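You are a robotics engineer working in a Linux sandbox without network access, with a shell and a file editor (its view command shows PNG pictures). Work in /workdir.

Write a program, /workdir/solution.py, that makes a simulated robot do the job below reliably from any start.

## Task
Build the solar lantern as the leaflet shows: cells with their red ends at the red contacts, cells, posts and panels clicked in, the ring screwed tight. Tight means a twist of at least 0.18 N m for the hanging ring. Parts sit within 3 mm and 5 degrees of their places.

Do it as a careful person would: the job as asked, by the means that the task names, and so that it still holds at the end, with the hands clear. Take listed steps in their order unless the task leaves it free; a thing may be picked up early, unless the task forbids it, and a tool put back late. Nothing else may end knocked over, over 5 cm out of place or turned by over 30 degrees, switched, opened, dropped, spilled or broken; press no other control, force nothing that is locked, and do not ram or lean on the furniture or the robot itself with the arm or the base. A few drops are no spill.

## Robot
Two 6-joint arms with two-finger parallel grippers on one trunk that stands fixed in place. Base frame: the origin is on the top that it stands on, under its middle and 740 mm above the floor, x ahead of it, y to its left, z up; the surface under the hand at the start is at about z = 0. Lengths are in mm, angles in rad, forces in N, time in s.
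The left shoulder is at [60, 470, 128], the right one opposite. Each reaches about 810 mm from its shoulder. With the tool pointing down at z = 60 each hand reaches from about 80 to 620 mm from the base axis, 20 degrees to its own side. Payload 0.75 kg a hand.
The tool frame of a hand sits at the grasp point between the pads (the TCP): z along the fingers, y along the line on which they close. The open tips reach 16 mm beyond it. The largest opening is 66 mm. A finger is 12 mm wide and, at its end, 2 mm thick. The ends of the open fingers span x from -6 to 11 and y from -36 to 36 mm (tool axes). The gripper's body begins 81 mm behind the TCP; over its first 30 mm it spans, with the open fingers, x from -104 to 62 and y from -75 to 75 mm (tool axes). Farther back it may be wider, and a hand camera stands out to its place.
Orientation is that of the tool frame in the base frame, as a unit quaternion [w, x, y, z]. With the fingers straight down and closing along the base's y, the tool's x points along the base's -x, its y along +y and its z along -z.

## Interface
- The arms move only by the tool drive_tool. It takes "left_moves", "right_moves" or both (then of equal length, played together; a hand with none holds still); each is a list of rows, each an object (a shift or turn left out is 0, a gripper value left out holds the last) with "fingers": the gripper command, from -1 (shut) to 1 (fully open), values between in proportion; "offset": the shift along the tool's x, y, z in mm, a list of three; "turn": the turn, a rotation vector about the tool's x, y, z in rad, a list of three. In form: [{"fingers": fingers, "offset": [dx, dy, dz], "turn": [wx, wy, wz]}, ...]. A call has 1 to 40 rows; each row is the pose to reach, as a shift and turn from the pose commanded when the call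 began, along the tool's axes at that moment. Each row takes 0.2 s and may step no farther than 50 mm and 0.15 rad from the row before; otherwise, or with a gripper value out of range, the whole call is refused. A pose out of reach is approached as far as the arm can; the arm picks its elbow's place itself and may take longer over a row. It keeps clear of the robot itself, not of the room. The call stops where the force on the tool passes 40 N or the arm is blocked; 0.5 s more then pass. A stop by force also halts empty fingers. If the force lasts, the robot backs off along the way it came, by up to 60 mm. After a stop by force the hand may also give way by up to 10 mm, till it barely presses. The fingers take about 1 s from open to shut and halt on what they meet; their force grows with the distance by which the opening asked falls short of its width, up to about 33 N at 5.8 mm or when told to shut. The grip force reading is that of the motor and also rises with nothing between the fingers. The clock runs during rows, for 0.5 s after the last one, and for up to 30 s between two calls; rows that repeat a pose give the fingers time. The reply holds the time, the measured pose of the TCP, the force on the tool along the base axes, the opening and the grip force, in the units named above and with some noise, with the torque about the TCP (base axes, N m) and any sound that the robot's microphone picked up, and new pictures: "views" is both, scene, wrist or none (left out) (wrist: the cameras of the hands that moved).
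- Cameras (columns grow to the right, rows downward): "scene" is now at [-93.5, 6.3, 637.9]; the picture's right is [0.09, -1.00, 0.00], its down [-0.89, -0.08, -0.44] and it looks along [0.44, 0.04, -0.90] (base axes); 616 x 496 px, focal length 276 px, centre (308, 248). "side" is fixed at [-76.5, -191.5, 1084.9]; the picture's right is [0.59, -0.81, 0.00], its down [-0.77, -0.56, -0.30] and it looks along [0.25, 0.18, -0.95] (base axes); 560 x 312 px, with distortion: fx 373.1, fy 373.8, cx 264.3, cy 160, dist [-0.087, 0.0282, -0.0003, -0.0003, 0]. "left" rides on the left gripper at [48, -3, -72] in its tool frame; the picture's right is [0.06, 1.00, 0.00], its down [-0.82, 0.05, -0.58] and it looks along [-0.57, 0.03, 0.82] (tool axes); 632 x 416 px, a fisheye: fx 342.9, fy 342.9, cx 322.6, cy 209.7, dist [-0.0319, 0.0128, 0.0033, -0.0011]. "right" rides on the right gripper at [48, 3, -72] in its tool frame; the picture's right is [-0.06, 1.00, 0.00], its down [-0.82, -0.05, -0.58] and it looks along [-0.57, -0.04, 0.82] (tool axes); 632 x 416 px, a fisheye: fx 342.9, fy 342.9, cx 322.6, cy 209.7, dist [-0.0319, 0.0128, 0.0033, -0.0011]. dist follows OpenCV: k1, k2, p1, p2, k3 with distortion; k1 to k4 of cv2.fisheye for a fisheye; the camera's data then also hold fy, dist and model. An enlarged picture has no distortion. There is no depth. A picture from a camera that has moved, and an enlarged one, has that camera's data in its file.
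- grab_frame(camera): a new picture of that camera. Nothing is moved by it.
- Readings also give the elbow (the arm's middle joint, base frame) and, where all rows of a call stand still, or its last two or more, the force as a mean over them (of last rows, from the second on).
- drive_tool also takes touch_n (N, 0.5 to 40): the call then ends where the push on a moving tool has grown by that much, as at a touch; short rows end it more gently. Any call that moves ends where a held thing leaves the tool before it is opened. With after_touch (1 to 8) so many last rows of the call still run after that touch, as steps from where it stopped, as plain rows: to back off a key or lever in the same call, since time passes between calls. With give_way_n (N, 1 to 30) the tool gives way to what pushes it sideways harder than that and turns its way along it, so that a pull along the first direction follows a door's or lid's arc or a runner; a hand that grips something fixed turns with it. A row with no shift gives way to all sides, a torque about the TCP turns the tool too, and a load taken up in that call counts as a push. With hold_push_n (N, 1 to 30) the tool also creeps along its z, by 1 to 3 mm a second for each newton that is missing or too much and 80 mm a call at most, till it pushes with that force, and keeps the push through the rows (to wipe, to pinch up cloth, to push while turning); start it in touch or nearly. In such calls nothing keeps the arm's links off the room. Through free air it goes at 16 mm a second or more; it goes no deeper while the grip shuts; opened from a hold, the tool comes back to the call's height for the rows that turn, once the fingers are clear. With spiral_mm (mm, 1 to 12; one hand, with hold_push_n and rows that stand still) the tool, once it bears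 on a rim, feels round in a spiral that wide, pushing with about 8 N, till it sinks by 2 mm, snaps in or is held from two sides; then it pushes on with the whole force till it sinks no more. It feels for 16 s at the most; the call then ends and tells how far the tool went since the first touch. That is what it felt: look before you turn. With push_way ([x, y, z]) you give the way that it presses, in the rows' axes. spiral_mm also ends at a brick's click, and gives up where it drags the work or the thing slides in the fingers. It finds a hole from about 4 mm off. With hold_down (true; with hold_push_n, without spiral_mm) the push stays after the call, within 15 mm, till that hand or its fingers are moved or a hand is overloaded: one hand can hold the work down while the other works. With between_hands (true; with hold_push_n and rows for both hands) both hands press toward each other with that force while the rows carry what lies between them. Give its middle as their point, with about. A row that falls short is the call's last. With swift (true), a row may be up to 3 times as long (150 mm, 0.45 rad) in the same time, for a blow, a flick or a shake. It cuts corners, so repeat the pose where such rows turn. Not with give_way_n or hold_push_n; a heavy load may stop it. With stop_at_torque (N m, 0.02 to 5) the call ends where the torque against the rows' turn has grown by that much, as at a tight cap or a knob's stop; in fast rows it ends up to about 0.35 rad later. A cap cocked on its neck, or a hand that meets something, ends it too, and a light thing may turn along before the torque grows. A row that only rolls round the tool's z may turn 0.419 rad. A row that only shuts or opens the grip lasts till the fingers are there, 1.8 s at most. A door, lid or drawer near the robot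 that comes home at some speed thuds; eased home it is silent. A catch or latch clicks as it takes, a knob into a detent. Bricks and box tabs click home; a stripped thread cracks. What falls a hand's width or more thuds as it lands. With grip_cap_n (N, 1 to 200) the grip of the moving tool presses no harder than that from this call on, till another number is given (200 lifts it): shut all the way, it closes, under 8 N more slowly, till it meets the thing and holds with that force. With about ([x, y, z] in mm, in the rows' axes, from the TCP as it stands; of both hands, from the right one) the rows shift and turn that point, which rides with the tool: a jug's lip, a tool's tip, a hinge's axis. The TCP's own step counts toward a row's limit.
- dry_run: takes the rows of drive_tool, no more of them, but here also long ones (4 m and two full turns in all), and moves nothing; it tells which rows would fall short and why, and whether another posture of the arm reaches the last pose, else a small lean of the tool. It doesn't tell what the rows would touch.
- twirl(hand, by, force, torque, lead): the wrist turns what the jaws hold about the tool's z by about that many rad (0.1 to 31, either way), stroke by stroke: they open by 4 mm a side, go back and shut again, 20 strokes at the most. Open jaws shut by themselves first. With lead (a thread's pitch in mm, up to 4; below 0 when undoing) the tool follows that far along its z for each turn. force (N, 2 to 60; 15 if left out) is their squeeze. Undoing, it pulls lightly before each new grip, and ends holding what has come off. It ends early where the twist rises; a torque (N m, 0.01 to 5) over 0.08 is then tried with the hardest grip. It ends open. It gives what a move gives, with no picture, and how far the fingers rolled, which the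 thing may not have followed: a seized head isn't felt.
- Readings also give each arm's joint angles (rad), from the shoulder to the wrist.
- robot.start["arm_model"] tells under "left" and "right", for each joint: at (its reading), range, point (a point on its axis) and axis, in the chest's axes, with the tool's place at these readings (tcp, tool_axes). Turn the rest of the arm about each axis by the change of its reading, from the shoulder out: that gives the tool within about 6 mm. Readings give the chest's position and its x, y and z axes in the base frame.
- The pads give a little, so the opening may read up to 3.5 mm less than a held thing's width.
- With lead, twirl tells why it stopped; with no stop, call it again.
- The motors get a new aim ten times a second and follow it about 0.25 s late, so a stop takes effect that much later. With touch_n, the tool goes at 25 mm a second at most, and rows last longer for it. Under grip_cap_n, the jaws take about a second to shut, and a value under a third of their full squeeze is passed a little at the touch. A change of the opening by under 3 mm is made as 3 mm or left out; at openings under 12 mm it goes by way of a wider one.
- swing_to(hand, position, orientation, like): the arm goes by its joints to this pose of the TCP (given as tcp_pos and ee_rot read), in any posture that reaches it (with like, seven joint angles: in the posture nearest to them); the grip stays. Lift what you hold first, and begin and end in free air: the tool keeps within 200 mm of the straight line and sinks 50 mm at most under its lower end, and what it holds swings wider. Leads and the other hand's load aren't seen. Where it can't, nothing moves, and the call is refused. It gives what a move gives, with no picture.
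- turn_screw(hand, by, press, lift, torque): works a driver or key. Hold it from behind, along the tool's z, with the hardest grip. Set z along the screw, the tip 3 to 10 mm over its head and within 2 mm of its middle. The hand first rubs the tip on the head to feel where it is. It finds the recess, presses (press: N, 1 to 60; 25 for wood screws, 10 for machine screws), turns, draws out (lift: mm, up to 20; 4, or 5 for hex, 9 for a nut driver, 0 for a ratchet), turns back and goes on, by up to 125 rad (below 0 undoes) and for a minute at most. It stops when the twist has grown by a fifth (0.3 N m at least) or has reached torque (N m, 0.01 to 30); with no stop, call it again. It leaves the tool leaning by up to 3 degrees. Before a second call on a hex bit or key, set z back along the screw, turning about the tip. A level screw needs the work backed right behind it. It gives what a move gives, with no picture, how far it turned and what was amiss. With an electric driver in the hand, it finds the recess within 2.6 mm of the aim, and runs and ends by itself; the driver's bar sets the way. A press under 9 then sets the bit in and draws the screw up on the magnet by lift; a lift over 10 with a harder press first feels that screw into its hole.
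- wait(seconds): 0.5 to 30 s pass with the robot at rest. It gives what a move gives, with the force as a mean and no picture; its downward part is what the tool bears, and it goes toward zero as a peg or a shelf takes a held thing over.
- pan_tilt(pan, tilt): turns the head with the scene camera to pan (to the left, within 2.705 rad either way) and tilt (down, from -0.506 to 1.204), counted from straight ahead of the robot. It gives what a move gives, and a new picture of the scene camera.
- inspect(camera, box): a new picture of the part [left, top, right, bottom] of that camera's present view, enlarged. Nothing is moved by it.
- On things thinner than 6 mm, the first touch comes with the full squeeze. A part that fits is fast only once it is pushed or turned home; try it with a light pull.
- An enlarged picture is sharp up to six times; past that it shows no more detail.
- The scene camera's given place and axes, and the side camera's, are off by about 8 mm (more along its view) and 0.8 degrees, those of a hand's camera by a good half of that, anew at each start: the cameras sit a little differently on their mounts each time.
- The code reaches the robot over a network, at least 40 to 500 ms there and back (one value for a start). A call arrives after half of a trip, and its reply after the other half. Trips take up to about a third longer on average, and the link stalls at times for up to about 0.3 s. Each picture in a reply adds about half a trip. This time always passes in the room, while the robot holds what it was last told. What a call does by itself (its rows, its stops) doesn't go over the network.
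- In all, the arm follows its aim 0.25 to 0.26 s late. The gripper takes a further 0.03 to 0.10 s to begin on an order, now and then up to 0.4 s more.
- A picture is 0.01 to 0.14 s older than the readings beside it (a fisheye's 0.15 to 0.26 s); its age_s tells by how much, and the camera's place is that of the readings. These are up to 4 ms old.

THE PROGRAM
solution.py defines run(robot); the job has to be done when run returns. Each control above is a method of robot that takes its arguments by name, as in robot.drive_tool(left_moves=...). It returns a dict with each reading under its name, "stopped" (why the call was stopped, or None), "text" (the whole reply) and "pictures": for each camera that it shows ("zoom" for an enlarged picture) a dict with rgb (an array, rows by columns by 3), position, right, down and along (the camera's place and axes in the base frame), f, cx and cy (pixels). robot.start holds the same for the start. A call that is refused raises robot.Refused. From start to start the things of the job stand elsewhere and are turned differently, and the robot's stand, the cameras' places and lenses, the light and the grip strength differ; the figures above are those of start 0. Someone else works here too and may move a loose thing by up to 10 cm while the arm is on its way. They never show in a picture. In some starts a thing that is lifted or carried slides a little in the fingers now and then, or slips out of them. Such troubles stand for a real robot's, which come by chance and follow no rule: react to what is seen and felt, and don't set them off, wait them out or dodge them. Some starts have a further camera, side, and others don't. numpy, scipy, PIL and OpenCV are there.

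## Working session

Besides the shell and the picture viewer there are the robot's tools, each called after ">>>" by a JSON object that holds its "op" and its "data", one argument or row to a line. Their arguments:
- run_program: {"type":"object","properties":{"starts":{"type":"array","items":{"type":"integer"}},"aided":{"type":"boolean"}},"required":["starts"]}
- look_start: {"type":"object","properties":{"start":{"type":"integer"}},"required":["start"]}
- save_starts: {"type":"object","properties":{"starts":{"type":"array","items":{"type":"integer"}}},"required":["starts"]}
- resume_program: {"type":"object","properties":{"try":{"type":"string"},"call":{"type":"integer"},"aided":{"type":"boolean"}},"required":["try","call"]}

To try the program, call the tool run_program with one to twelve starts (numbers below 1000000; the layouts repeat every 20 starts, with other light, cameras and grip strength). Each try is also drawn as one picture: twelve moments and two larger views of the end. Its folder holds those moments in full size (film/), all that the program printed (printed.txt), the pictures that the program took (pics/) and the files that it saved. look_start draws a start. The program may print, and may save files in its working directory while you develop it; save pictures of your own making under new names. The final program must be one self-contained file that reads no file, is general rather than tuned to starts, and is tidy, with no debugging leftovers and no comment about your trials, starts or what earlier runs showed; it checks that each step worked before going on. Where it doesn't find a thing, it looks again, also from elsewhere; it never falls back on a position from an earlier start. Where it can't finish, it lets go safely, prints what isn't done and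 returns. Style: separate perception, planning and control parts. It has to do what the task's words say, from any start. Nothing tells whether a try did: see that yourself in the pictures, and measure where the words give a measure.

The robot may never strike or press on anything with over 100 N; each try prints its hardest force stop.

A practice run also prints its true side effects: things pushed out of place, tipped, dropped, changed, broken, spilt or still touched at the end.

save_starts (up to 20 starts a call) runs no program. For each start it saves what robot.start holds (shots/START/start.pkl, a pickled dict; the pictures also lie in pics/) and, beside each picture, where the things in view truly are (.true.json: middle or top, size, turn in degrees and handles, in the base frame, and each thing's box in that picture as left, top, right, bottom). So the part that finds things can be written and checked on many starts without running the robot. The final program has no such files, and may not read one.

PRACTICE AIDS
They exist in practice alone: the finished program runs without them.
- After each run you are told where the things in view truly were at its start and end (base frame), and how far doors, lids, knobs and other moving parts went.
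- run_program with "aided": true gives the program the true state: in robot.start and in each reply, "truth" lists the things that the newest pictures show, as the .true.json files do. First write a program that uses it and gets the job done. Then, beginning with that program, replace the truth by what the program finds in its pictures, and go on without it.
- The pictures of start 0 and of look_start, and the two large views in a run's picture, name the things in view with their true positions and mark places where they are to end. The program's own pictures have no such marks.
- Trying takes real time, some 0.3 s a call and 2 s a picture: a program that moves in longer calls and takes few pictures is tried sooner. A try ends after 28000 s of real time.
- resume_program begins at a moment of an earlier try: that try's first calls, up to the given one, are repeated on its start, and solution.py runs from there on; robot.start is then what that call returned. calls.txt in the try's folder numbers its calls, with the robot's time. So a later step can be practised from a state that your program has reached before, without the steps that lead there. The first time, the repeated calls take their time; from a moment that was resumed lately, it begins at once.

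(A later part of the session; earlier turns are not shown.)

```bash
cd /workdir && cat src/a_geom.py src/b_kit.py
```

```text
import contextlib
import copy
import itertools
from dataclasses import dataclass, field

import cv2
import numpy as np
from scipy.optimize import least_squares
from scipy.spatial.transform import Rotation

# ---------------------------------------------------------------- geometry


def rot(vector):
    return cv2.Rodrigues(np.array(vector, float))[0]


def rot_x(degrees):
    return rot([np.radians(degrees), 0, 0])


def rot_y(degrees):
    return rot([0, np.radians(degrees), 0])


def rot_z(degrees):
    return rot([0, 0, np.radians(degrees)])


def rotvec(matrix):
    return Rotation.from_matrix(matrix).as_rotvec()


def from_axes(x, y, z):
    """The rotation nearest to three rounded axes."""
    u, _, v = np.linalg.svd(np.array([x, y, z], float).T)
    return u @ v


def unit(v):
    v = np.asarray(v, float)
    return v / (np.linalg.norm(v, axis=-1, keepdims=True) + 1e-12)


def wrap(degrees, period=360.0):
    return (degrees + period / 2) % period - period / 2


class Pose:
    """A rigid placement: a @ b chains two of them, a(points) maps points."""

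    def __init__(self, p=(0, 0, 0), R=None):
        self.p = np.array(p, float)
        self.R = np.eye(3) if R is None else np.array(R, float)

    def __matmul__(self, other):
        return Pose(self.R @ other.p + self.p, self.R @ other.R)

    def __call__(self, points):
        return np.asarray(points, float) @ self.R.T + self.p

    def inv(self):
        return Pose(-self.R.T @ self.p, self.R.T)

    def shifted(self, shift):
        return Pose(self.p + shift, self.R)

    def raised(self, height):
        return self.shifted([0, 0, height])

    def nudged(self, twist):
        return self @ Pose(twist[:3], rot(twist[3:]))

    def twist_to(self, other):
        step = self.inv() @ other
        return np.r_[step.p, rotvec(step.R)]

    def toward(self, other, share):
        return self.nudged(self.twist_to(other) * share)

    @property
    def yaw(self):
        return np.degrees(np.arctan2(self.R[1, 0], self.R[0, 0]))

    @property
    def lean(self):
        return np.degrees(np.arccos(np.clip(self.R[2, 2], -1, 1)))


def flat(x, y, z=0.0, yaw=0.0):
    return Pose([x, y, z], rot_z(yaw))


def gap(a, b):
    """Distance in mm and angle in degrees between two poses."""
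    twist = a.twist_to(b)
    return np.linalg.norm(twist[:3]), np.degrees(np.linalg.norm(twist[3:]))


class Solid:
    """A convex solid lofted between two outlines with equally many corners."""

    def __init__(self, lower, upper, paint, smooth=False, rims=(True, True), seen=True):
        n = len(lower)
        self.vertices = np.vstack([lower, upper]).astype(float)
        self.paint = paint
        lower, upper = self.vertices[:n], self.vertices[n:]
        nxt = np.roll(np.arange(n), -1)
        caps = [np.cross(ring - ring[0], ring[nxt] - ring[0]).sum(0) for ring in (lower, upper)]
        normals = unit(np.vstack([np.cross(upper[nxt] - lower, upper - lower[nxt])] + caps))
        anchors = np.vstack([lower, lower[:1], upper[:1]])
        outward = ((anchors - self.vertices.mean(0)) * normals).sum(1) > 0
        self.normals = np.where(outward[:, None], normals, -normals)
        self.offsets = (self.vertices @ self.normals.T).max(0)
        edges = []
        for i in range(n if seen else 0):
            edges.append((i, i + n, i, (i - 1) % n, smooth))
            if rims[0]:
                edges.append((i, nxt[i], i, n, False))
            if rims[1]:
                edges.append((i + n, nxt[i] + n, i, n + 1, False))
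        self.edges = np.array(edges, int).reshape(-1, 5)

    def skin(self):
        """Points along all edges, 3 mm apart at most."""
        lower, upper = np.split(self.vertices, 2)
        starts = np.vstack([lower, lower, upper])
        ends = np.vstack([upper, np.roll(lower, 1, 0), np.roll(upper, 1, 0)])
        return np.vstack([np.linspace(a, b, int(np.linalg.norm(b - a) / 3) + 2) for a, b in zip(starts, ends)])


def oblong(xs, ys, z):
    (x0, x1), (y0, y1) = sorted(xs), sorted(ys)
    return np.array([[x0, y0, z], [x1, y0, z], [x1, y1, z], [x0, y1, z]], float)


def circle(radius, z, corners=32):
    a = np.arange(corners) * 2 * np.pi / corners
    return np.c_[radius * np.cos(a), radius * np.sin(a), np.full(corners, float(z))]


def block(xs, ys, zs, paint, at=Pose(), **options):
    return Solid(at(oblong(xs, ys, zs[0])), at(oblong(xs, ys, zs[1])), paint, **options)


def drum(radius, zs, paint, top_radius=None, at=Pose(), corners=32, **options):
    upper = circle(radius if top_radius is None else top_radius, zs[1], corners)
    return Solid(at(circle(radius, zs[0], corners)), at(upper), paint, smooth=True, **options)


def both(half):
    return -half, half


class Shape:
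    """The solids of one rigid thing, packed into arrays."""

    def __init__(self, solids):
        self.solids = solids
        first_vertex = np.cumsum([0] + [len(s.vertices) for s in solids])
        self.first_face = np.cumsum([0] + [len(s.normals) for s in solids])[:-1]
        self.vertices = np.vstack([s.vertices for s in solids])
        self.normals = np.vstack([s.normals for s in solids])
        self.offsets = np.concatenate([s.offsets for s in solids])
        self.edges = np.vstack([s.edges + [v, v, f, f, 0]
                                for s, v, f in zip(solids, first_vertex, self.first_face)])
        self.centre = (self.vertices.min(0) + self.vertices.max(0)) / 2
        self.radius = np.linalg.norm(self.vertices - self.centre, axis=1).max()
        dots = np.vstack([s.skin() for s in solids])
        self.skin = dots[np.unique(np.round(dots / 2.5), axis=0, return_index=True)[1]]

    def cast(self, origin, rays):
        """Distance, surface normal and solid of the first hit of each ray."""
        count = len(rays)
        depth, normal, which = np.full(count, np.inf), np.zeros((count, 3)), np.zeros(count, int)
        to_centre = self.centre - origin
        near = np.flatnonzero(np.linalg.norm(np.cross(rays, to_centre), axis=1) < self.radius)
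        if len(near):
            slope = (self.normals @ rays[near].T).astype(np.float32)
            slope[np.abs(slope) < 1e-9] = 1e-9
            reach = (self.offsets - self.normals @ origin).astype(np.float32)[:, None] / slope
            entering = np.where(slope < 0, reach, -np.inf)
            enter = np.maximum.reduceat(entering, self.first_face)
            leave = np.minimum.reduceat(np.where(slope > 0, reach, np.inf), self.first_face)
            enter = np.where((enter < leave) & (enter > 0), enter, np.inf)
            depth[near], which[near] = enter.min(0), enter.argmin(0)
            normal[near] = self.normals[(entering == enter.min(0)).argmax(0)]
        return depth, normal, which

    def clearance(self, points):
        """A lower bound of each point's distance from the shape; negative inside."""
        beyond = self.normals @ points.T - self.offsets[:, None]
        return np.maximum.reduceat(beyond, self.first_face).min(0)


class Body:
    """A frame in a tree of frames, with or without a shape."""

    def __init__(self, shape=None, local=None, parent=None):
        self.shape, self.parent = shape, parent
        self.local = local or Pose()

    @property
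    def pose(self):
        return self.local if self.parent is None else self.parent.pose @ self.local

    @property
    def centre(self):
        return self.pose(self.shape.centre)

    def place(self, pose):
        self.local = pose if self.parent is None else self.parent.pose.inv() @ pose

    def attach(self, parent):
        pose = self.pose
        self.parent = parent
        self.place(pose)

    def chain(self):
        return [self] + (self.parent.chain() if self.parent else [])


# ---------------------------------------------------------------- the kit's parts and the gripper

# Red, green, blue of a face turned up, and how freely its look may vary.
PAINTS = {
    "table": (112, 120, 126, 1.6), "room": (140, 140, 135, 2.5), "slate": (85, 97, 108, 1.0),
    "green": (46, 138, 73, 1.3), "white": (208, 213, 212, 1.0), "hole": (75, 78, 78, 1.4),
    "yellow": (220, 208, 25, 1.2), "ochre": (130, 120, 15, 1.4), "gold": (205, 170, 40, 1.2),
    "red": (205, 50, 48, 1.2), "teal": (55, 165, 170, 1.2), "black": (42, 42, 41, 1.0),
    "frost": (250, 255, 255, 1.2), "grey": (150, 158, 156, 1.2), "paper": (225, 222, 210, 1.2),
    "mirror": (175, 175, 172, 1.3), "steel": (150, 155, 152, 2.0), "thread": (205, 203, 203, 1.6),
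    "rust": (170, 75, 50, 1.8), "solar": (62, 55, 72, 1.6), "groove": (22, 22, 22, 1.0),
    "casing": (62, 60, 58, 1.0),
}
SIDES = (-1, 1)
ROD_TOP = 160.0
FINGERTIP = np.array([2.0, 0.0, 16.0])
PINCH = Pose([2.0, 0.0, 10.0])
WIDEST = 66.0


def taper(lower, upper, paint, **options):
    return Solid(oblong(*lower), oblong(*upper), paint, **options)


def spot(radius, z, paint):
    return drum(radius, (z, z + 0.05), paint, corners=20, rims=(False, True))


def base_shape():
    solids = [block(both(56), both(46), (0, 5), "green"),
              drum(3, (3, 145), "steel", corners=16, rims=(False, False)),
              drum(3, (145, ROD_TOP - 1.2), "thread", corners=16, rims=(False, False)),
              drum(3, (ROD_TOP - 1.2, ROD_TOP), "thread", 2, corners=16, rims=(False, True)),
              block(both(11), (-48, -46), (9, 19), "black", seen=False)]
    for s in SIDES:
        end, side = (s * 56, s * 52.9), (s * 46, s * 42.9)
        solids += [block(end, both(46), (0, 25.7), "green"), block(both(56), side, (0, 25.7), "green"),
                   taper((end, both(46), 25.7), ((s * 56, s * 53.9), both(46), 27.1), "green"),
                   taper((both(56), side, 25.7), (both(56), (s * 46, s * 43.9), 27.1), "green")]
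        for y in (-21, 21):
            xs, ys = (s * 33.2, s * 34.8), (y - 7, y + 7)
            solids += [block(xs, ys, (5, 18), "rust" if s > 0 else "green"),
                       taper((xs, ys, 18), ((s * 33.75, xs[1]), ys, 19.2), "red" if s > 0 else "frost")]
            solids += [block((s * 23, s * 25), (y + t * 9.5, y + t * 12.5), (5, 17), "green") for t in SIDES]
    return Shape(solids)


def cell_shape():
    lying = Pose(R=rot_y(90))
    return Shape([drum(9, (-32.5, 24.3), "teal", at=lying), drum(9, (24.3, 31.3), "red", at=lying)])


def deck_shape():
    sockets = [block(both(4.4), both(4.4), (16, 16.05), "hole", at=flat(s * 46, t * 36), rims=(False, True))
               for s in SIDES for t in SIDES]
    return Shape([block(both(56), both(46), (4, 16), "white"), drum(13, (16, 28), "white"), spot(3.7, 28, "hole"),
                  block(both(52), both(42), (0, 4), "white", seen=False)] + sockets)


def column_shape():
    strips = [block((10, 12.6), both(2.2), (7.5, 49), "gold", at=flat(0, 0, 0, a)) for a in range(0, 360, 45)]
    return Shape([drum(12, (0, 56), "grey"), spot(3.9, 56, "hole")] + strips)


def cone_shape():
    return Shape([drum(23, (0, 13.9), "slate", rims=(False, False)),
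                  drum(23, (13.9, 14), "mirror", rims=(False, True)), spot(3.7, 14, "black")])


def post_shape():
    solids = [block(both(3), both(3), (8, 93), "groove"), block(both(4), both(4), (0, 8), "black")]
    for s in SIDES:
        for t in SIDES:
            rib = (s * 1.9, s * 6), (t * 1.9, t * 6)
            solids += [block(*rib, (8, 90), "black"),
                       taper((*rib, 90), ((s * 3.55, s * 6), (t * 3.55, t * 6), 93), "black")]
    return Shape(solids)


def pane_shape(width):
    return Shape([block(both(width / 2), both(1.5), (0, 83), "frost")])


def roof_shape():
    solids = [block(both(60), both(50), (5.5, 10.6), "yellow"), drum(13, (10.6, 23), "yellow"), spot(3.7, 23, "ochre")]
    for s in SIDES:
        rims = [(both(47.5), (s * y, s * (y + 2))) for y in (15.5, 44.5)]
        rims += [((t * 45.5, t * 47.5), (s * 17.5, s * 44.5)) for t in SIDES]
        solids += [block(*rim, (10.6, 12.6), "yellow", seen=False) for rim in rims]
    return Shape(solids)


def seal_shape():
    return Shape([drum(11, (0, 8), "red"), spot(4, 8, "hole")])


def ring_shape():
    section = circle(4, 0, 12) + [14.9, 0, 0]
    turns = [section @ rot_y(a).T + [0, 0, 31.3] for a in np.linspace(0, 360, 19)]
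    hoop = [Solid(a, b, "black", smooth=True, rims=(False, False)) for a, b in zip(turns, turns[1:])]
    return Shape(hoop + [drum(11, (0, 14), "black")])


def panel_shape():
    return Shape([block(both(45), both(13), (0, 5), "solar")])


def leaflet_shape():
    return Shape([block((0, 2), both(214), (0, 296), "paper", at=Pose(R=rot_y(35)))])


def foot_shape():
    return Shape([drum(110, (0, 11), "casing", corners=8, at=flat(0, 0, 0, 22.5)),
                  drum(68, (11, 80), "casing", corners=16), drum(58, (80, 160), "casing", corners=12),
                  block((-190, -70), both(55), (0, 70), "casing")])


def mast_shape():
    return Shape([drum(48, (0, 12), "grey", corners=12),
                  block(both(20), both(20), (0, 450), "casing", at=Pose(R=rot_y(-13)))])


def finger_shape(side):
    def section(back, xs):
        return oblong(xs, (side * 0.07 * back, side * (1.3 + 0.38 * back)), FINGERTIP[2] - back)

    tip, middle, knuckle = section(0, (-3.1, 7.0)), section(34, (-13, 14.8)), section(60, (-27, 31))
    return Shape([Solid(tip, middle, "black", rims=(True, False)), Solid(middle, knuckle, "black", seen=False),
                  block((-27, 31), (side * 4, side * 26), (-44, -77), "black", seen=False)])


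def palm_shape():
    boxes = [(both(22), both(75), (-77, -110)), (both(30), both(30), (-110, -215)),
             ((-50, -107), both(22), (-103, -152))]
    bracket = taper(((-20, -22), both(12), -81), ((-20, -90), both(12), -106), "black", seen=False)
    return Shape([block(*box, "black", seen=False) for box in boxes] + [bracket])


def lens_shape():
    return Shape([block(both(9), both(9), (-17, 0), "black", seen=False)])


def hand_down(yaw, tilt=0.0):
    """Fingers down, the camera on the side named by yaw, the wrist leaning that way by tilt."""
    return rot_z(yaw) @ rot_y(tilt) @ rot_x(180)


def grip(x, z, yaw=0.0, tilt=0.0):
    """The tool's pose in a part's frame: fingertips at height z, and x along yaw from its middle."""
    R = hand_down(yaw, tilt)
    return Pose(rot_z(yaw) @ [x, 0, z] - R @ FINGERTIP, R)


def turns(step):
    return [rot_z(a) for a in np.arange(0, 360, step)]


def leaning(x, z, tilts, yaws=(0,)):
    """Grips x off a part's middle, on either side, with the wrist leaning outward and the lowest fingertip corner at z."""
    return [grip(s * x, z + 5 * np.sin(np.radians(tilt)), yaw, s * tilt)
            for yaw in yaws for tilt in tilts for s in (SIDES if x or tilt else (1,))]


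@dataclass(eq=False)
class Kind:
    name: str
    shape: Shape
    key: str            # the paint by which it is spotted
    period: float       # it looks the same after a turn by so many degrees; 0 if it is round
    rest: float         # height of its frame as it waits on a tray
    width: float = 0.0  # across the grip
    grips: list = field(default_factory=list)
    alike: tuple = ()   # turns in its own frame that make no difference to the build
    entry: float = 0.0  # height over its seat at which it first meets the lantern
    marks: tuple = ()   # the kinds of part by which its seat is sighted
    click: float = 0.0  # the hardest push, in N, that its click fit may take; 0 if it has none
    hover: float = 10.0  # height over its entry from which it is sighted
    spare: list = field(default_factory=list)   # grips that only serve to move it elsewhere
    stand: float = 0.0  # height of its frame on the bare work top; None if it would topple there


LEAFLET = Kind("leaflet", leaflet_shape(), "paper", 180, 12)
BASE = Kind("base", base_shape(), "green", 360, 1, 6, leaning(0, 144, (0, 20), range(0, 180, 45)), turns(360), stand=1)
CELL = Kind("cell", cell_shape(), "teal", 360, 20, 18, leaning(10, -4.5, [23], (0, 180)),
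            [rot_x(a) for a in (0, -4, 4)], 13, [BASE], click=34, stand=9)
DECK = Kind("deck", deck_shape(), "white", 180, 8, 26, [grip(-2, 20.5, yaw, 29) for yaw in range(0, 360, 30)],
            turns(180), ROD_TOP - 23, [BASE])
COLUMN = Kind("LED column", column_shape(), "gold", 45, 8, 25, leaning(0, 36, (0, 12)), turns(45), ROD_TOP - 51, [BASE, DECK])
CONE = Kind("mirror cone", cone_shape(), "mirror", 0, 8, 46, leaning(0, 5, (0, 12)), turns(30), ROD_TOP - 107, [BASE, DECK, COLUMN])
POST = Kind("post", post_shape(), "black", 90, 9, 12, leaning(0, 73, (0, 12)), turns(90), 8, [DECK], click=22, hover=22)
WIDE_PANE = Kind("wide pane", pane_shape(85), "frost", 180, 8, 3, leaning(12, 69, (0, 15)), turns(180), 85, [DECK, POST], stand=None)
NARROW_PANE = Kind("narrow pane", pane_shape(65), "frost", 180, 8, 3, leaning(0, 66, (0, 15)) + leaning(0, 52, (0, 15)),
                   turns(180), 85, [DECK, POST], stand=None)
ROOF = Kind("roof", roof_shape(), "yellow", 180, 8, 26, leaning(0, 14, (0, 12), range(0, 180, 30)), turns(180),
            ROD_TOP - 118.2, [BASE, DECK, POST])
SEAL = Kind("seal", seal_shape(), "red", 0, 8, 22, leaning(0, 2, (0, 15)), turns(30), ROD_TOP - 141.2, [BASE, ROOF])
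RING = Kind("ring", ring_shape(), "black", 180, 8, 8, [grip(2, 24)], turns(180), ROD_TOP - 154, [BASE, ROOF, SEAL],
            spare=leaning(0, 34, (15, 22)))
PANEL = Kind("solar panel", panel_shape(), "solar", 180, 16, 26, leaning(30, 2.6, (0, 10, 20)) + leaning(38, 2.6, (0, 10)),
             turns(180), 2, [ROOF], click=30)

# The leaflet's steps: each part and its seat in the base's frame.
STEPS = ([(CELL, flat(0, y, 14.6)) for y in (21, -21)]
         + [(DECK, flat(0, 0, 23)), (COLUMN, flat(0, 0, 51)), (CONE, flat(0, 0, 107))]
         + [(POST, flat(s * 46, t * 36, 30.6)) for s in (1, -1) for t in (1, -1)]
         + [(WIDE_PANE, flat(0, t * 36, 39)) for t in (1, -1)]
         + [(NARROW_PANE, flat(s * 46, 0, 39, 90)) for s in (1, -1)]
         + [(ROOF, flat(0, 0, 118.2)), (SEAL, flat(0, 0, 141.2)), (RING, flat(0, 0, 154))]
         + [(PANEL, flat(0, y, 128.8)) for y in (31, -31)])
```

```bash
cd /workdir && cat src/e_kin.py
```

```text
# ---------------------------------------------------------------- planning: kinematics

JOINTS = [0, 1, 3, 4, 5, 6]
ELBOW_LIMIT = -548.0    # a wall stands to the right of the work top


class Chain:
    """An arm's six joints as its motors reckon them."""

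    def __init__(self, model, chest):
        self.zero = np.array(model["at"])[JOINTS]
        self.limits = np.array(model["range"])[JOINTS]
        self.points = np.array(model["point"])[JOINTS] + chest
        self.axes = unit(np.array(model["axis"])[JOINTS])
        self.tip = Pose(np.add(model["tcp"], chest), from_axes(*model["tool_axes"]))
        self.handedness = np.sign(self.axes[5] @ self.tip.R[:, 2])     # of the last joint, about the tool's z

    def walk(self, q):
        """The joints' axes and points, and the tool's pose."""
        R, shift = np.eye(3), np.zeros(3)
        axes, points = np.empty((6, 3)), np.empty((6, 3))
        for i, angle in enumerate(q - self.zero):
            axes[i], points[i] = R @ self.axes[i], R @ self.points[i] + shift
            R = R @ rot(self.axes[i] * angle)
            shift = points[i] - R @ self.points[i]
        return axes, points, Pose(shift, R) @ self.tip

    def pose(self, q):
        return self.walk(q)[2]

    def jacobian(self, q, point):
        """How a point that rides with the tool shifts and turns with each joint."""
        axes, points, _ = self.walk(q)
        return np.vstack([np.cross(axes, point - points).T, axes.T])

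    def weight(self, q):
        """The torques, in N m, that the arm's own weight puts on its joints."""
        axes, points, tool = self.walk(q)
        torques = np.zeros(6)
        for newtons, place, carriers in ((6.5, points[2], 2), (2.0, points[4], 3), (7.0, tool([-8, 0, -125]), 6)):
            torques[:carriers] -= newtons * np.cross(axes, place - points)[:carriers, 2] / 1000
        return torques

    def seed(self, pose):
        """Joints that reach toward the pose with the elbow up."""
        foot = self.points[0]
        azimuth = [np.arctan2(p[1] - foot[1], p[0] - foot[0]) for p in (pose([0, 0, -200]), self.points[4])]
        waist = self.zero[0] + self.axes[0, 2] * wrap(azimuth[0] - azimuth[1], 2 * np.pi)
        q = np.array([waist, 0, 1.6, 0, 1.5, 0])
        axes, _, tool = self.walk(q)
        between = tool.R.T @ pose.R
        q[5] = np.arctan2(between[1, 0] - between[0, 1], between[0, 0] + between[1, 1]) * (axes[5] @ tool.R[:, 2])
        return q

    def solve(self, pose, near=None):
        """The joints for a pose, next to near if that is given; None if there are none."""
        q = self.seed(pose) if near is None else np.array(near, float)
        for _ in range(25):
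            axes, points, tool = self.walk(q)
            miss = np.r_[(pose.p - tool.p) / 300, rotvec(pose.R @ tool.R.T)]
            if np.abs(miss).max() < 1e-6:
                return q if near is not None else np.r_[q[:5], wrap(q[5], 2 * np.pi)]
            J = np.vstack([np.cross(axes, tool.p - points).T / 300, axes.T])
            step = np.linalg.solve(J.T @ J + 1e-6 * np.eye(6), J.T @ miss)
            q += step * min(1.0, 0.5 / np.abs(step).max())
        return None


class Hand:
    """Where one gripper truly is: its chain, with the joints' offsets that were found by sight."""

    def __init__(self, side, start):
        self.side = side
        self.chain = Chain(start["arm_model"][side], np.array(start["chest position"]))
        self.offsets = np.zeros(6)
        self.q, self.width, self.load = self.chain.zero, WIDEST, None
        self.tool = Body(palm_shape())
        self.mount = self.chain.tip.inv() @ camera_pose(start["pictures"][side])
        self.camera = Body(lens_shape(), self.mount, self.tool)
        self.fingers = [Body(finger_shape(s), parent=self.tool) for s in SIDES]
        self.pinch = Body(local=PINCH, parent=self.tool)
        self.bodies = [self.tool, self.camera] + self.fingers
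        self.update(self.q, WIDEST)

    @property
    def foot(self):
        return self.chain.points[0] * [1, 1, 0]

    @property
    def grip(self):
        """The tool's pose in the frame of the part that it holds."""
        return (self.pinch.local @ self.load.local).inv()

    def update(self, q, width):
        self.q, self.width = q, width
        self.tool.local = self.pose_at(q)
        for s, finger in zip(SIDES, self.fingers):
            finger.local = Pose([0, s * width / 2, 0])

    def drop(self):
        """The load has gone; till it is seen again it is taken to lie below."""
        part, pose = self.load, self.load.pose
        self.load, part.parent, part.local = None, None, flat(*pose.p[:2], part.kind.rest, pose.yaw)

    def pose_at(self, q):
        return self.chain.pose(q + self.offsets)

    def joints_for(self, pose, near=None):
        """The motor angles that put the tool at this pose, or None."""
        true = self.chain.solve(pose, None if near is None else near + self.offsets)
        return None if true is None else true - self.offsets

    def leeway(self, q):
        """How far, in rad, a posture is from the joints' limits, a straight elbow or wrist, and the wall."""
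        if q is None:
            return -1.0
        elbow = self.chain.walk(q + self.offsets)[1][2]
        limits = self.chain.limits
        return min(*(q - limits[:, 0]), *(limits[:, 1] - q), (q[2] - 0.4) / 3, q[4] - 0.3, (elbow[1] - ELBOW_LIMIT) / 300)

    def pieces(self, pose, width=None, loaded=True):
        """The shapes and poses of the gripper, and of its load, with the tool at this pose."""
        width = self.width if width is None else width
        pieces = [(self.tool.shape, pose), (self.camera.shape, pose @ self.camera.local)]
        pieces += [(finger.shape, pose @ Pose([0, s * width / 2, 0])) for s, finger in zip(SIDES, self.fingers)]
        if loaded and self.load:
            pieces.append((self.load.shape, pose @ self.grip.inv()))
        return pieces

    def imagined(self, pose, width, part=None, grip=None):
        """A copy of this hand at another pose, to plan with."""
        ghost = copy.copy(self)
        ghost.q, ghost.width = self.joints_for(pose), width
        ghost.pinch, ghost.load = Body(), part and Body(part.shape, grip.inv())
        return ghost

    def azimuth(self, point):
        """The direction, in degrees, from the shoulder to a point."""
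        return np.degrees(np.arctan2(point[1] - self.foot[1], point[0] - self.foot[0]))


# ---------------------------------------------------------------- planning: room, routes and grips

FOOT_RIM = 118.0
WORK_PLACE = np.array([205.0, 25.0, BASE.rest])
SLACK = 2.5     # how far the jaws open to let go
SIDESTEPS = [np.zeros(3)] + [rot_z(a) @ [r, 0, 0] for r in (25, 55, 110) for a in (180, 135, -135, 0, 90, -90, 45, -45)]


class Room:
    """Everything that a hand has to keep clear of."""

    def __init__(self, bodies):
        self.things = [(body.shape, body.pose.inv(), body.centre, body.pose(body.shape.skin)) for body in bodies]

    def clearance(self, pieces, enough=15.0):
        least = enough
        for shape, pose in pieces:
            corners, centre, into_piece = pose(shape.vertices), pose(shape.centre), pose.inv()
            low, high = corners.min(0) - enough, corners.max(0) + enough
            least = min(least, corners[:, 2].min())
            for other, into_other, middle, skin in self.things:
                if np.linalg.norm(middle - centre) < shape.radius + other.radius + enough:
                    near = skin[((skin > low) & (skin < high)).all(1)]
                    if len(near):
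                        least = min(least, shape.clearance(into_piece(near)).min())
                    least = min(least, other.clearance(into_other(corners)).min())
        return least


def stride(a, b):
    """The length of a step between two poses, with a turn counted at 200 mm a radian."""
    distance, angle = gap(a, b)
    return max(distance, 200 * np.radians(angle))


def straight(hand, q, goal):
    """Postures along a straight line from posture q to a pose; None if it leaves the arm's reach."""
    start, path = hand.pose_at(q), [q]
    for share in np.linspace(0, 1, int(stride(start, goal) / 8) + 2)[1:]:
        path.append(hand.joints_for(start.toward(goal, share), path[-1]))
        if path[-1] is None:
            return None
    return path


def plan_route(hand, room, goal):
    """Postures from the present one to the goal, with as wide a berth as can be had; None if there are none."""
    return next(filter(None, (route_over(hand, room, goal, margin) for margin in (12.0, 7.0, 4.0))), None)


def route_over(hand, room, goal, margin):
    """Up as far as need be, across, and down."""
    ends = [hand.q, hand.joints_for(goal)]
    if hand.leeway(ends[1]) < 0:
        return None
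    poses = [hand.pose_at(q) for q in ends]

    def clear(path, wanted):
        return (all(hand.leeway(q) > min(0, hand.leeway(hand.q)) - 0.02 for q in path)
                and all(room.clearance(hand.pieces(hand.pose_at(q))) >= wanted for q in path))

    def climb(q, pose, height):
        least = min(margin, room.clearance(hand.pieces(pose)) - 1.5)
        for aside in SIDESTEPS:
            above = pose.shifted(rot_z(hand.azimuth(pose.p)) @ aside).raised(max(0, height - pose.p[2]))
            if clear([hand.joints_for(above, q)], margin):
                path = straight(hand, q, above)
                if path and clear(path[1:-1], least):
                    return path
        return None

    lowest = min(pose.p[2] for pose in poses)
    for height in np.arange(lowest, max(lowest + 100, 360), 25):
        up = climb(ends[0], poses[0], height)
        down = up and climb(ends[1], poses[1], height)
        if down:
            count = int(np.abs(down[-1] - up[-1]) @ [30, 25, 20, 12, 12, 7]) + 3
            across = list(np.linspace(up[-1], down[-1], count))
            if clear(across, margin - 1):
                return up + across[1:-1] + down[::-1]
    return None


def ease(hand, room, stations):
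    """How well the hand fits at each (pose, opening) of a list: more is better, below 0 it doesn't."""
    q, leeway = None, 0.25
    for pose, _ in stations:
        q = hand.joints_for(pose, q)
        leeway = min(leeway, hand.leeway(q))
        if leeway < 0.01:
            return -1.0
    clearance = min(room.clearance(hand.pieces(pose, width, loaded=False), 8.0) for pose, width in stations)
    return -1.0 if clearance < 0.2 else np.sqrt(clearance) + 4 * leeway - 0.15 * abs(q[3]) - 0.05 * abs(q[5])


def headroom(room, part):
    """How far a part has to rise to be clear of everything."""
    return next((h for h in range(0, 160, 10) if room.clearance([(part.shape, part.pose.raised(h))]) > 4), 0)


def way_out(hand, part):
    """The tool's poses that lift a part. One that lies under the rim of the arm's foot is tipped up and drawn out first."""
    tool, skin = hand.tool.pose, part.pose(part.shape.skin)
    reach = np.linalg.norm(skin[:, :2] - hand.foot[:2], axis=1)
    if reach.min() > FOOT_RIM or skin[:, 2].max() > 35:
        return [tool.raised(25)]
    along = unit(part.pose.R[:, 0] * [1, 1, 0])
    along *= np.sign(along @ (part.centre - hand.foot))
    heel = Pose(skin[reach.argmin()])
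    turn = np.cross(along, [0, 0, 1]) * 8 / (along @ (tool(FINGERTIP) - heel.p))
    tipped = (heel @ Pose(R=rot(turn)) @ heel.inv() @ tool).raised(2)
    drawn = tipped.shifted(along * (FOOT_RIM - reach.min() + 2))
    return [tipped, drawn, Pose(drawn.p, tool.R).raised(20)]


def backed(pose, distance):
    return pose @ Pose([0, 0, -distance])


def taking(kind, tool):
    """The (pose, opening) pairs that a hand goes through to take a part."""
    wide = min(kind.width + 12, WIDEST)
    return [(tool, wide), (tool.raised(25), kind.width), (backed(tool, 20), wide), (backed(tool, 45), WIDEST)]


def putting(kind, tool, entry):
    loose = kind.width + SLACK
    return [(tool, loose), (backed(tool, 15), loose), (backed(tool, 40), loose), (tool.raised(entry + kind.hover), kind.width)]


def ranked(hand, room, options):
    """Those of the (choice, stations) options that fit, as (ease, choice), the easiest first."""
    eased = [(ease(hand, room, stations), choice) for choice, stations in options]
    return sorted([entry for entry in eased if entry[0] >= 0], key=lambda entry: -entry[0])


def ways_to_put(hand, room, kind, grip, place, entry):
    """The poses in which a part, so gripped, can be put in a place."""
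    poses = [place @ Pose(R=R) for R in kind.alike]
    return ranked(hand, room, [(pose, putting(kind, pose @ grip, entry)) for pose in poses])


@dataclass
class Grasp:
    hand: Hand
    grip: Pose      # the tool in the part's frame
    take: Pose      # the turn that relabels the part's frame before it is taken
    put: Pose       # where the part is to end


def plan_grasp(hand, room, part, grips, place, entry):
    """The best way for a hand to take a part and put it in a place, or None."""
    kind, grasps = part.kind, []
    for grip in grips:
        takes = ranked(hand, room, [(Pose(R=R), taking(kind, part.pose @ Pose(R=R) @ grip)) for R in kind.alike])
        puts = takes and ways_to_put(hand, room, kind, grip, place, entry)
        if puts:
            grasps.append((takes[0][0] + puts[0][0] - 0.02 * (180 - grip.lean), Grasp(hand, grip, takes[0][1], puts[0][1])))
    for _, grasp in sorted(grasps, key=lambda entry: -entry[0]):
        lift = max(25, headroom(room, part))
        laden = hand.imagined((part.pose @ grasp.take @ grasp.grip).raised(lift), kind.width, part, grasp.grip)
        if laden.q is not None and plan_route(laden, room, (grasp.put @ grasp.grip).raised(entry + kind.hover)):
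            return grasp
    return None


def plan_fitting(hands, room, part, seat):
    """A grasp that takes a part to its seat, or None."""
    nearest = sorted(hands, key=lambda hand: np.linalg.norm(hand.foot - seat.p))
    return next(filter(None, (plan_grasp(hand, room, part, part.kind.grips, seat, part.kind.entry) for hand in nearest)), None)


def plan_approach(hand, room, seat):
    """The seat, turned so that the part in the hand can be brought to it with the most ease; None if it can't."""
    kind = hand.load.kind
    ways = [wound_back(hand, pose) if kind is RING else pose
            for _, pose in ways_to_put(hand, room, kind, hand.grip, seat, kind.entry)]
    return next((pose for pose in ways if plan_route(hand, room, pose.raised(kind.entry + kind.hover) @ hand.grip)), None)


def plan_detour(hands, room, part, seat, spots):
    """A grasp that sets a part down on one of the spots, from where a new grasp takes it to its seat."""
    kind = part.kind
    for spot in spots if kind.stand is not None else ():
        for hand in hands:
            for turn in (0, 35, -35, 90):
                place = flat(*spot, kind.stand, hand.azimuth(spot) + turn)
                grasp = plan_grasp(hand, room, part, kind.grips + kind.spare, place, 0)
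                if grasp and plan_fitting(hands, room, Part(kind, grasp.put), seat):
                    return grasp
    return None


def plan_rest(hand, room, spots):
    """A place on one of the spots where the part in the hand can be set down, or None."""
    kind = hand.load.kind
    for spot in spots:
        place = flat(*spot, kind.stand or 0, hand.load.pose.yaw)
        for _, pose in ways_to_put(hand, room, kind, hand.grip, place, 0):
            if plan_route(hand, room, pose.raised(10) @ hand.grip):
                return pose
    return None


def wound_back(hand, place):
    """A round part's place, turned so that the wrist has its whole range left to screw it in."""
    q = hand.joints_for(place @ hand.grip)
    q[5] = -hand.chain.handedness * (hand.chain.limits[5, 1] - 0.2)
    return flat(*place.p, (hand.pose_at(q) @ hand.grip.inv()).yaw)


def plan_push(hand, room, point):
    """The tool's pose that sets the shut fingertips on a point from above, or None."""
    for tilt in (0, 12, 24):
        leans = [rot_z(a) @ rot_y(tilt) @ rot_z(-a) for a in range(0, 360, 45 if tilt else 360)]
        poses = [Pose(point, lean) @ grip(0, 0, hand.azimuth(point) + yaw) for lean in leans for yaw in range(0, 360, 45)]
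        for _, pose in ranked(hand, room, [(pose, [(pose.raised(h), 0) for h in (6, 20)]) for pose in poses])[:3]:
            if plan_route(hand, room, pose.raised(20)):
                return pose
    return None


def tray_under(parts):
    """The tray that these parts wait on, taken to be a little wider than they stand."""
    corners = corners_of(parts)
    low, high = corners.min(0) - 20, corners.max(0) + 20
    return Body(Shape([block((low[0], high[0]), (low[1], high[1]), (0, 8), "slate")]))


def berth(points, bodies):
    """How far each point lies from the nearest of the bodies."""
    return np.min([body.shape.clearance(body.pose.inv()(points)) for body in bodies], axis=0)


def bare_spots(bodies):
    """Places on the work top with room to set a part down, the nearest first."""
    grid = np.array([[x, y, 4.0] for x in range(90, 300, 20) for y in range(-200, 201, 20)])
    return [point[:2] for point in grid[berth(grid, bodies) > 33]]


def plan_stand(base, home, bodies):
    """Where the lantern had best stand: toward where both hands work at ease, but close to its home."""
    toward = WORK_PLACE - home.p
    best = home.p + unit(toward) * min(np.linalg.norm(toward), 42)
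    footprint = base.shape.skin[base.shape.skin[:, 2] < 5]
    stand = base.pose
    for share in np.linspace(0, 1, 30)[1:]:
        further = base.pose.shifted((best - base.pose.p) * [share, share, 0])
        if berth(further(footprint), bodies).min() < min(12, berth(stand(footprint), bodies).min()):
            break
        stand = further
    return stand


def gaze(hand, point, yaw, tilt, distance):
    """The tool's pose that shows a point in the camera's free half, just beyond the fingertips."""
    R = hand_down(yaw, tilt)
    return Pose(point - R @ (hand.camera.local.p * [1, 0, 1] + distance * unit([-0.38, 0, 1])), R)
```

```bash
cd /workdir && cat src/f_arm.py; cat t_plan.py; cat lg.sh; cat build.py; cat off.py
```

```text
# ---------------------------------------------------------------- control

STIFFNESS = np.array([43.0, 265.0, 227.0, 78.0, 37.0, 17.0])    # N m per rad
DRAG = np.array([4.5, 0.3, 0.3, 2.0, 1.3, 3.7]) / 1000          # rad of lag from friction without load
NOTCH = 0.0008                                                  # half a step of a motor, in rad


class Setback(Exception):
    """Something did not go as planned."""


class Link:
    """Calls the robot, and keeps the hands' models abreast of its readings."""

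    def __init__(self, robot):
        self.robot = robot
        self.hands = [Hand(side, robot.start) for side in ("left", "right")]
        self.clicks = 0     # how many click fits have been heard to take, less those heard to let go
        self.reply = robot.start

    def call(self, name, **arguments):
        try:
            reply = getattr(self.robot, name)(**arguments)
        except self.robot.Refused as refusal:
            raise Setback(f"{name} was refused: {refusal}") from refusal
        sounds = " ".join(line for line in reply["text"].splitlines() if line.startswith("heard"))
        self.clicks += sounds.count("snap") - sounds.count("pop")
        if "left_tcp_pos" in reply:
            self.reply = reply
            for hand in self.hands:
                angles = np.array(reply[f"{hand.side}_joint angles"])[JOINTS]
                q = hand.chain.solve(Pose(reply[f"{hand.side}_tcp_pos"], hand.chain.pose(angles).R), angles)
                hand.update(angles if q is None else q, reply[f"{hand.side}_grip_width"])
        return reply


class Arm:
    """Drives one soft arm, aiming each joint ahead of its goal by what weight and friction cost it."""

    def __init__(self, link, hand):
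        self.link, self.hand, self.chain = link, hand, hand.chain
        self.way = np.ones(6)
        self.bias = np.zeros((2, 6))
        self.aim = hand.q - self.chain.weight(hand.q) / STIFFNESS
        self.in_step, self.idle = False, np.zeros(6, bool)

    def lag(self, q, way):
        sag = self.chain.weight(q) / STIFFNESS
        return sag - way * (DRAG + 0.56 * np.abs(sag)) + np.where(way > 0, *self.bias)

    def neutral(self):
        """The aim at which friction alone holds each joint where it is."""
        return self.hand.q - self.chain.weight(self.hand.q) / STIFFNESS - self.bias.mean(0)

    def drive(self, step, push=0.0):
        """The aim that moves some joints by a step, or pushes on with them, and leaves the others at rest."""
        moving = np.abs(step + push) > NOTCH / 2
        self.way = np.where(moving, np.sign(step + push), self.way)
        q = self.hand.q + step
        resting, self.idle = np.where(self.idle, self.aim, self.neutral()), ~moving
        return np.where(moving, q - self.lag(q, self.way) + push, resting)

    def synchronise(self):
        """After a stop the commanded pose is uncertain; in free air, command it outright."""
        if not self.in_step:
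            self.in_step, aim = True, self.neutral()
            pose = self.chain.pose(aim)
            *xyz, w = Rotation.from_matrix(pose.R).as_quat().tolist()
            like = np.insert(aim, 2, 0.0).tolist()
            self.link.call("swing_to", hand=self.hand.side, position=pose.p.tolist(), orientation=[w, *xyz], like=like)
            self.aim = aim

    def send(self, aims):
        """Play a list of joint aims, one a row."""
        while aims:
            origin, rows = self.chain.pose(self.aim), []
            for aim in aims[:40]:
                twist = origin.twist_to(self.chain.pose(aim))
                if np.linalg.norm(twist[3:]) > 2.9:
                    break
                rows.append({"offset": twist[:3].tolist(), "turn": twist[3:].tolist()})
            reply = self.link.call("drive_tool", **{f"{self.hand.side}_moves": rows})
            self.aim, aims = aims[len(rows) - 1], aims[len(rows):]
            stopped, load = reply["stopped"], self.hand.load
            if stopped:
                self.aim, self.in_step = self.hand.q, False
            if load and ("left the tool" in (stopped or "") or self.hand.width < max(load.kind.width - 5.5, 0.5)):
                self.hand.drop()
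                raise Setback(f"the {load.kind.name} slipped out of the fingers")
            if stopped:
                raise Setback(f"the arm was {stopped}")

    def spaced(self, aims, pace):
        """Fill in aims so that no step is longer than pace."""
        filled = [self.aim]
        for aim in aims:
            count = int(stride(self.chain.pose(filled[-1]), self.chain.pose(aim)) / pace) + 1
            filled += list(np.linspace(filled[-1], aim, count + 1)[1:])
        return filled[1:]

    def follow(self, path, pace, free=True):
        """Go along a list of postures, easing in and out. In free air the misses teach the lag."""
        poses = [self.chain.pose(q) for q in path]
        lengths = np.cumsum([0] + [stride(a, b) + 1e-6 for a, b in zip(poses, poses[1:])])
        marks, step = [0.0], 0.0
        while marks[-1] < lengths[-1]:
            step = min(pace, 2 * step + 4, 0.45 * (lengths[-1] - marks[-1]) + 0.8)
            marks.append(marks[-1] + step)
        postures = np.array([np.interp(marks[1:], lengths, angles) for angles in np.transpose(path)]).T
        sent, driven, aims = self.hand.q, np.zeros(6, bool), [self.neutral()]
        for q in postures:
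            moving = (np.abs(q - sent) > NOTCH) | (driven & ((q - sent) * self.way > 0))
            self.way = np.where(moving, np.sign(q - sent), self.way)
            sent, driven = np.where(moving, q, sent), driven | moving
            aims.append(np.where(moving, q - self.lag(q, self.way), aims[-1]))
        self.idle = ~driven
        self.send(self.spaced(aims[1:], 29.0) + aims[-1:])
        if free:
            miss = np.clip(self.hand.q - sent, -0.008, 0.008) * driven
            self.bias = np.clip(self.bias + 0.35 * miss * [self.way > 0, self.way < 0], -0.02, 0.02)

    def slide(self, goal, pace=10.0, free=True):
        """Move the tool straight to a pose."""
        self.synchronise()
        path = straight(self.hand, self.hand.q, goal)
        if path is None or self.hand.leeway(path[-1]) < -0.05:
            raise Setback("a pose is out of reach")
        self.follow(path, pace, free)

    def travel(self, room, goal):
        self.synchronise()
        route = plan_route(self.hand, room, goal)
        if route is None:
            raise Setback("there is no free route")
        self.go(route)

    def go(self, route):
        self.synchronise()
        self.follow(route, 20.0 if self.hand.load else 26.0)

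    def settle(self, goal, point, tolerance=1.3):
        """Bring the tool to a pose, judged at a point that is given in its frame."""
        for _ in range(3):
            if np.linalg.norm(self.hand.tool.pose(point) - goal(point)) < tolerance and gap(self.hand.tool.pose, goal)[1] < 0.7:
                break
            self.slide(goal)

    def motion(self, point):
        """How a point, given in the tool's frame, shifts and turns with each joint."""
        return self.chain.jacobian(self.hand.q + self.hand.offsets, self.hand.tool.pose(point))

    def nudge(self, step):
        """One short move of some joints."""
        aim = self.drive(step)
        self.send(self.spaced([aim], 8.0) + [aim])

    def trim(self, goal, point, tolerance=0.25):
        """Aim with the wrist's finer steps, so that a dip takes the point to its goal. Returns how far it shifted."""
        start = self.hand.tool.pose(point)
        for attempt in range(10):
            pose, J = self.hand.tool.pose, self.motion(point)
            miss = np.r_[goal(point) - pose(point), rotvec(goal.R @ pose.R.T)[2]]
            step = np.linalg.solve(J[[0, 1, 2, 5]][:, [1, 3, 4, 5]], miss)[1:]
            needed = np.abs(step) * [*np.linalg.norm(J[:2, 3:5], axis=0), 45] > tolerance + 0.04 * attempt
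            if not needed.any():
                break
            self.nudge(np.r_[0, 0, 0, np.clip(step * needed, -0.03, 0.03)])
        return np.linalg.norm(self.hand.tool.pose(point) - start)

    def dip(self, depth, point):
        """Lower a point by the shoulder alone, which takes it along a path that can be foreseen."""
        self.nudge(-np.eye(6)[1] * depth / self.motion(point)[2, 1])

    def press(self, force, point):
        """Push straight down at a point, given in the tool's frame, and keep pushing."""
        push = self.motion(point)[2] * -force / 1000 / STIFFNESS
        aim = self.drive(np.zeros(6), push * (np.abs(push) > NOTCH))
        self.send(self.spaced([aim], 3.0) + [aim] * 2)

    def relax(self):
        """Take the force off the tool without moving it."""
        self.idle = np.ones(6, bool)
        self.send(self.spaced([self.neutral()], 6.0))

    def roll_left(self):
        """How much farther the tool can turn about its own axis."""
        return self.chain.limits[5, 1] - 0.2 - self.chain.handedness * self.hand.q[5]

    def roll(self, angle, pause=0):
        """Turn the tool about its own axis. Returns the twist on it, read after a pause of so many rows."""
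        aim = self.aim + np.eye(6)[5] * angle * self.chain.handedness
        self.send(self.spaced([aim], 50.0) + [aim] * pause)
        return -self.hand.tool.pose.R[:, 2] @ self.link.reply[f"{self.hand.side}_torque"]

    def jaws(self, width):
        command = float(np.clip(2 * width / WIDEST - 1, -1, 1))
        self.link.call("drive_tool", **{f"{self.hand.side}_moves": [{"fingers": command}]})
        return self.hand.width
exec(open('/workdir/dev.py').read())
NAMES={BASE:'lantern base',DECK:'lantern deck',ROOF:'lantern roof',COLUMN:'led column',CONE:'mirror cone',SEAL:'red seal',CELL:'lantern cell',POST:'corner post',WIDE_PANE:'wide frosted pane',NARROW_PANE:'narrow frosted pane',RING:'ring',PANEL:'panel'}
def world(st):
    S=pickle.load(open(f'shots/{st}/start.pkl','rb')); T=json.load(open(glob.glob(f'shots/{st}/pics/*scene.true.json')[0])); T=T['things'] if isinstance(T,dict) else T
    T=T+[dict(name='ring',centre=[75,-330,0],yaw=-90),dict(name='panel',centre=[22,-192,0],yaw=-90),dict(name='panel',centre=[22,-308,0],yaw=-90)]
    parts=[Part(k,flat(*x['centre'][:2],k.rest,x['yaw'])) for k in NAMES for x in T if x['name']==NAMES[k]]
    return [Hand(s,S) for s in('left','right')],parts
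if __name__=='__main__':
  for arg in sys.argv[1:]:
    st,*at=map(int,arg.split(','))
    hands,parts=world(st); base=parts[0]; fix=[Body(foot_shape(),Pose(h.foot)) for h in hands]+[Body(mast_shape(),flat(22,0)),Body(leaflet_shape(),flat(345,0))]
    if at: base.local=flat(at[0],at[1],1,at[2] if len(at)>2 else base.pose.yaw)
    out=[]; t=time.time()
    for kind,seat in STEPS:
        part=min([p for p in parts if p.kind is kind and p.parent is None],key=lambda p:abs(p.pose.p[1]))
        room=Room([p for p in parts+fix if p is not part])
        if kind is RING: part.local=flat(110,-70,0,-90)
        g=plan_fitting(hands,room,part,base.pose@seat)
        if g:
            q=g.hand.joints_for((g.put@g.grip).raised(kind.entry+3))
            out.append(f'{kind.name[:2]}{g.hand.side[0]}{q[2]:.1f}')
        else: out.append('NONE-'+kind.name[:3])
        part.parent=base; part.local=seat
    print(st,ps(base.pose),' '.join(out),f'{time.time()-t:.0f}s')
#!/bin/bash
# lg.sh RUN FROM [TO]
sed -n "/=== STEP $2 /,/=== STEP ${3:-99} /p" /workdir/runs/$1*/log.txt | sed 's/; scene.*//; s/  */ /g; s/ [0-9]*s\]/]/; s/\[ /[/g; s/ Room//; s/refine/R/' | grep -v "${4:-XXXX}" | cut -c1-${W:-200}
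import glob,sys,base64,zlib,re,pickletools
src=''.join(open(f).read() for f in sorted(glob.glob('/workdir/src/[a-y]_*.py')))
for extra in sys.argv[1:]:
    if '=' in extra: src+='\n'+extra+'\n'
    elif ':' in extra:
        run,step=extra.split(':'); d=glob.glob(f'/workdir/runs/{run}*')[0]
        src+='\nSTATE='+repr(base64.b85encode(zlib.compress(open(f'{d}/state{step}.pkl','rb').read())))+'\n'
        print(d,[l for l in open(d+'/log.txt') if f'=== STEP {step} ' in l or 'end call' in l])
    else: src+='\n\n'+open('/workdir/'+extra).read()
open('/workdir/solution.py','w').write(src)
compile(src,'solution.py','exec'); print(len(src.splitlines()),'lines')
"""offline: exec this, then job=state('019',15)"""
import sys,os,glob; sys.path.insert(0,'/workdir')
exec(open('/workdir/dev.py').read())
_keep=(Fit.refine,Fit.acquire,find_parts)
exec(open('/workdir/z_dev.py').read()); Fit.refine,Fit.acquire,find_parts=_keep
def state(run,n):
    d=glob.glob(f'/workdir/runs/{run}*')[0]
    class U(pickle.Unpickler):
        def find_class(s,m,name): return globals()[name] if name in globals() and 'numpy' not in m else super().find_class(m,name)
    u=U(open(f'{d}/state{n}.pkl','rb')); u.persistent_load=lambda i: None if i[0]=='r' else globals()[i[1]] if i[0]=='g' else globals()[i[1]].shape
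    return u.load()[0]
```

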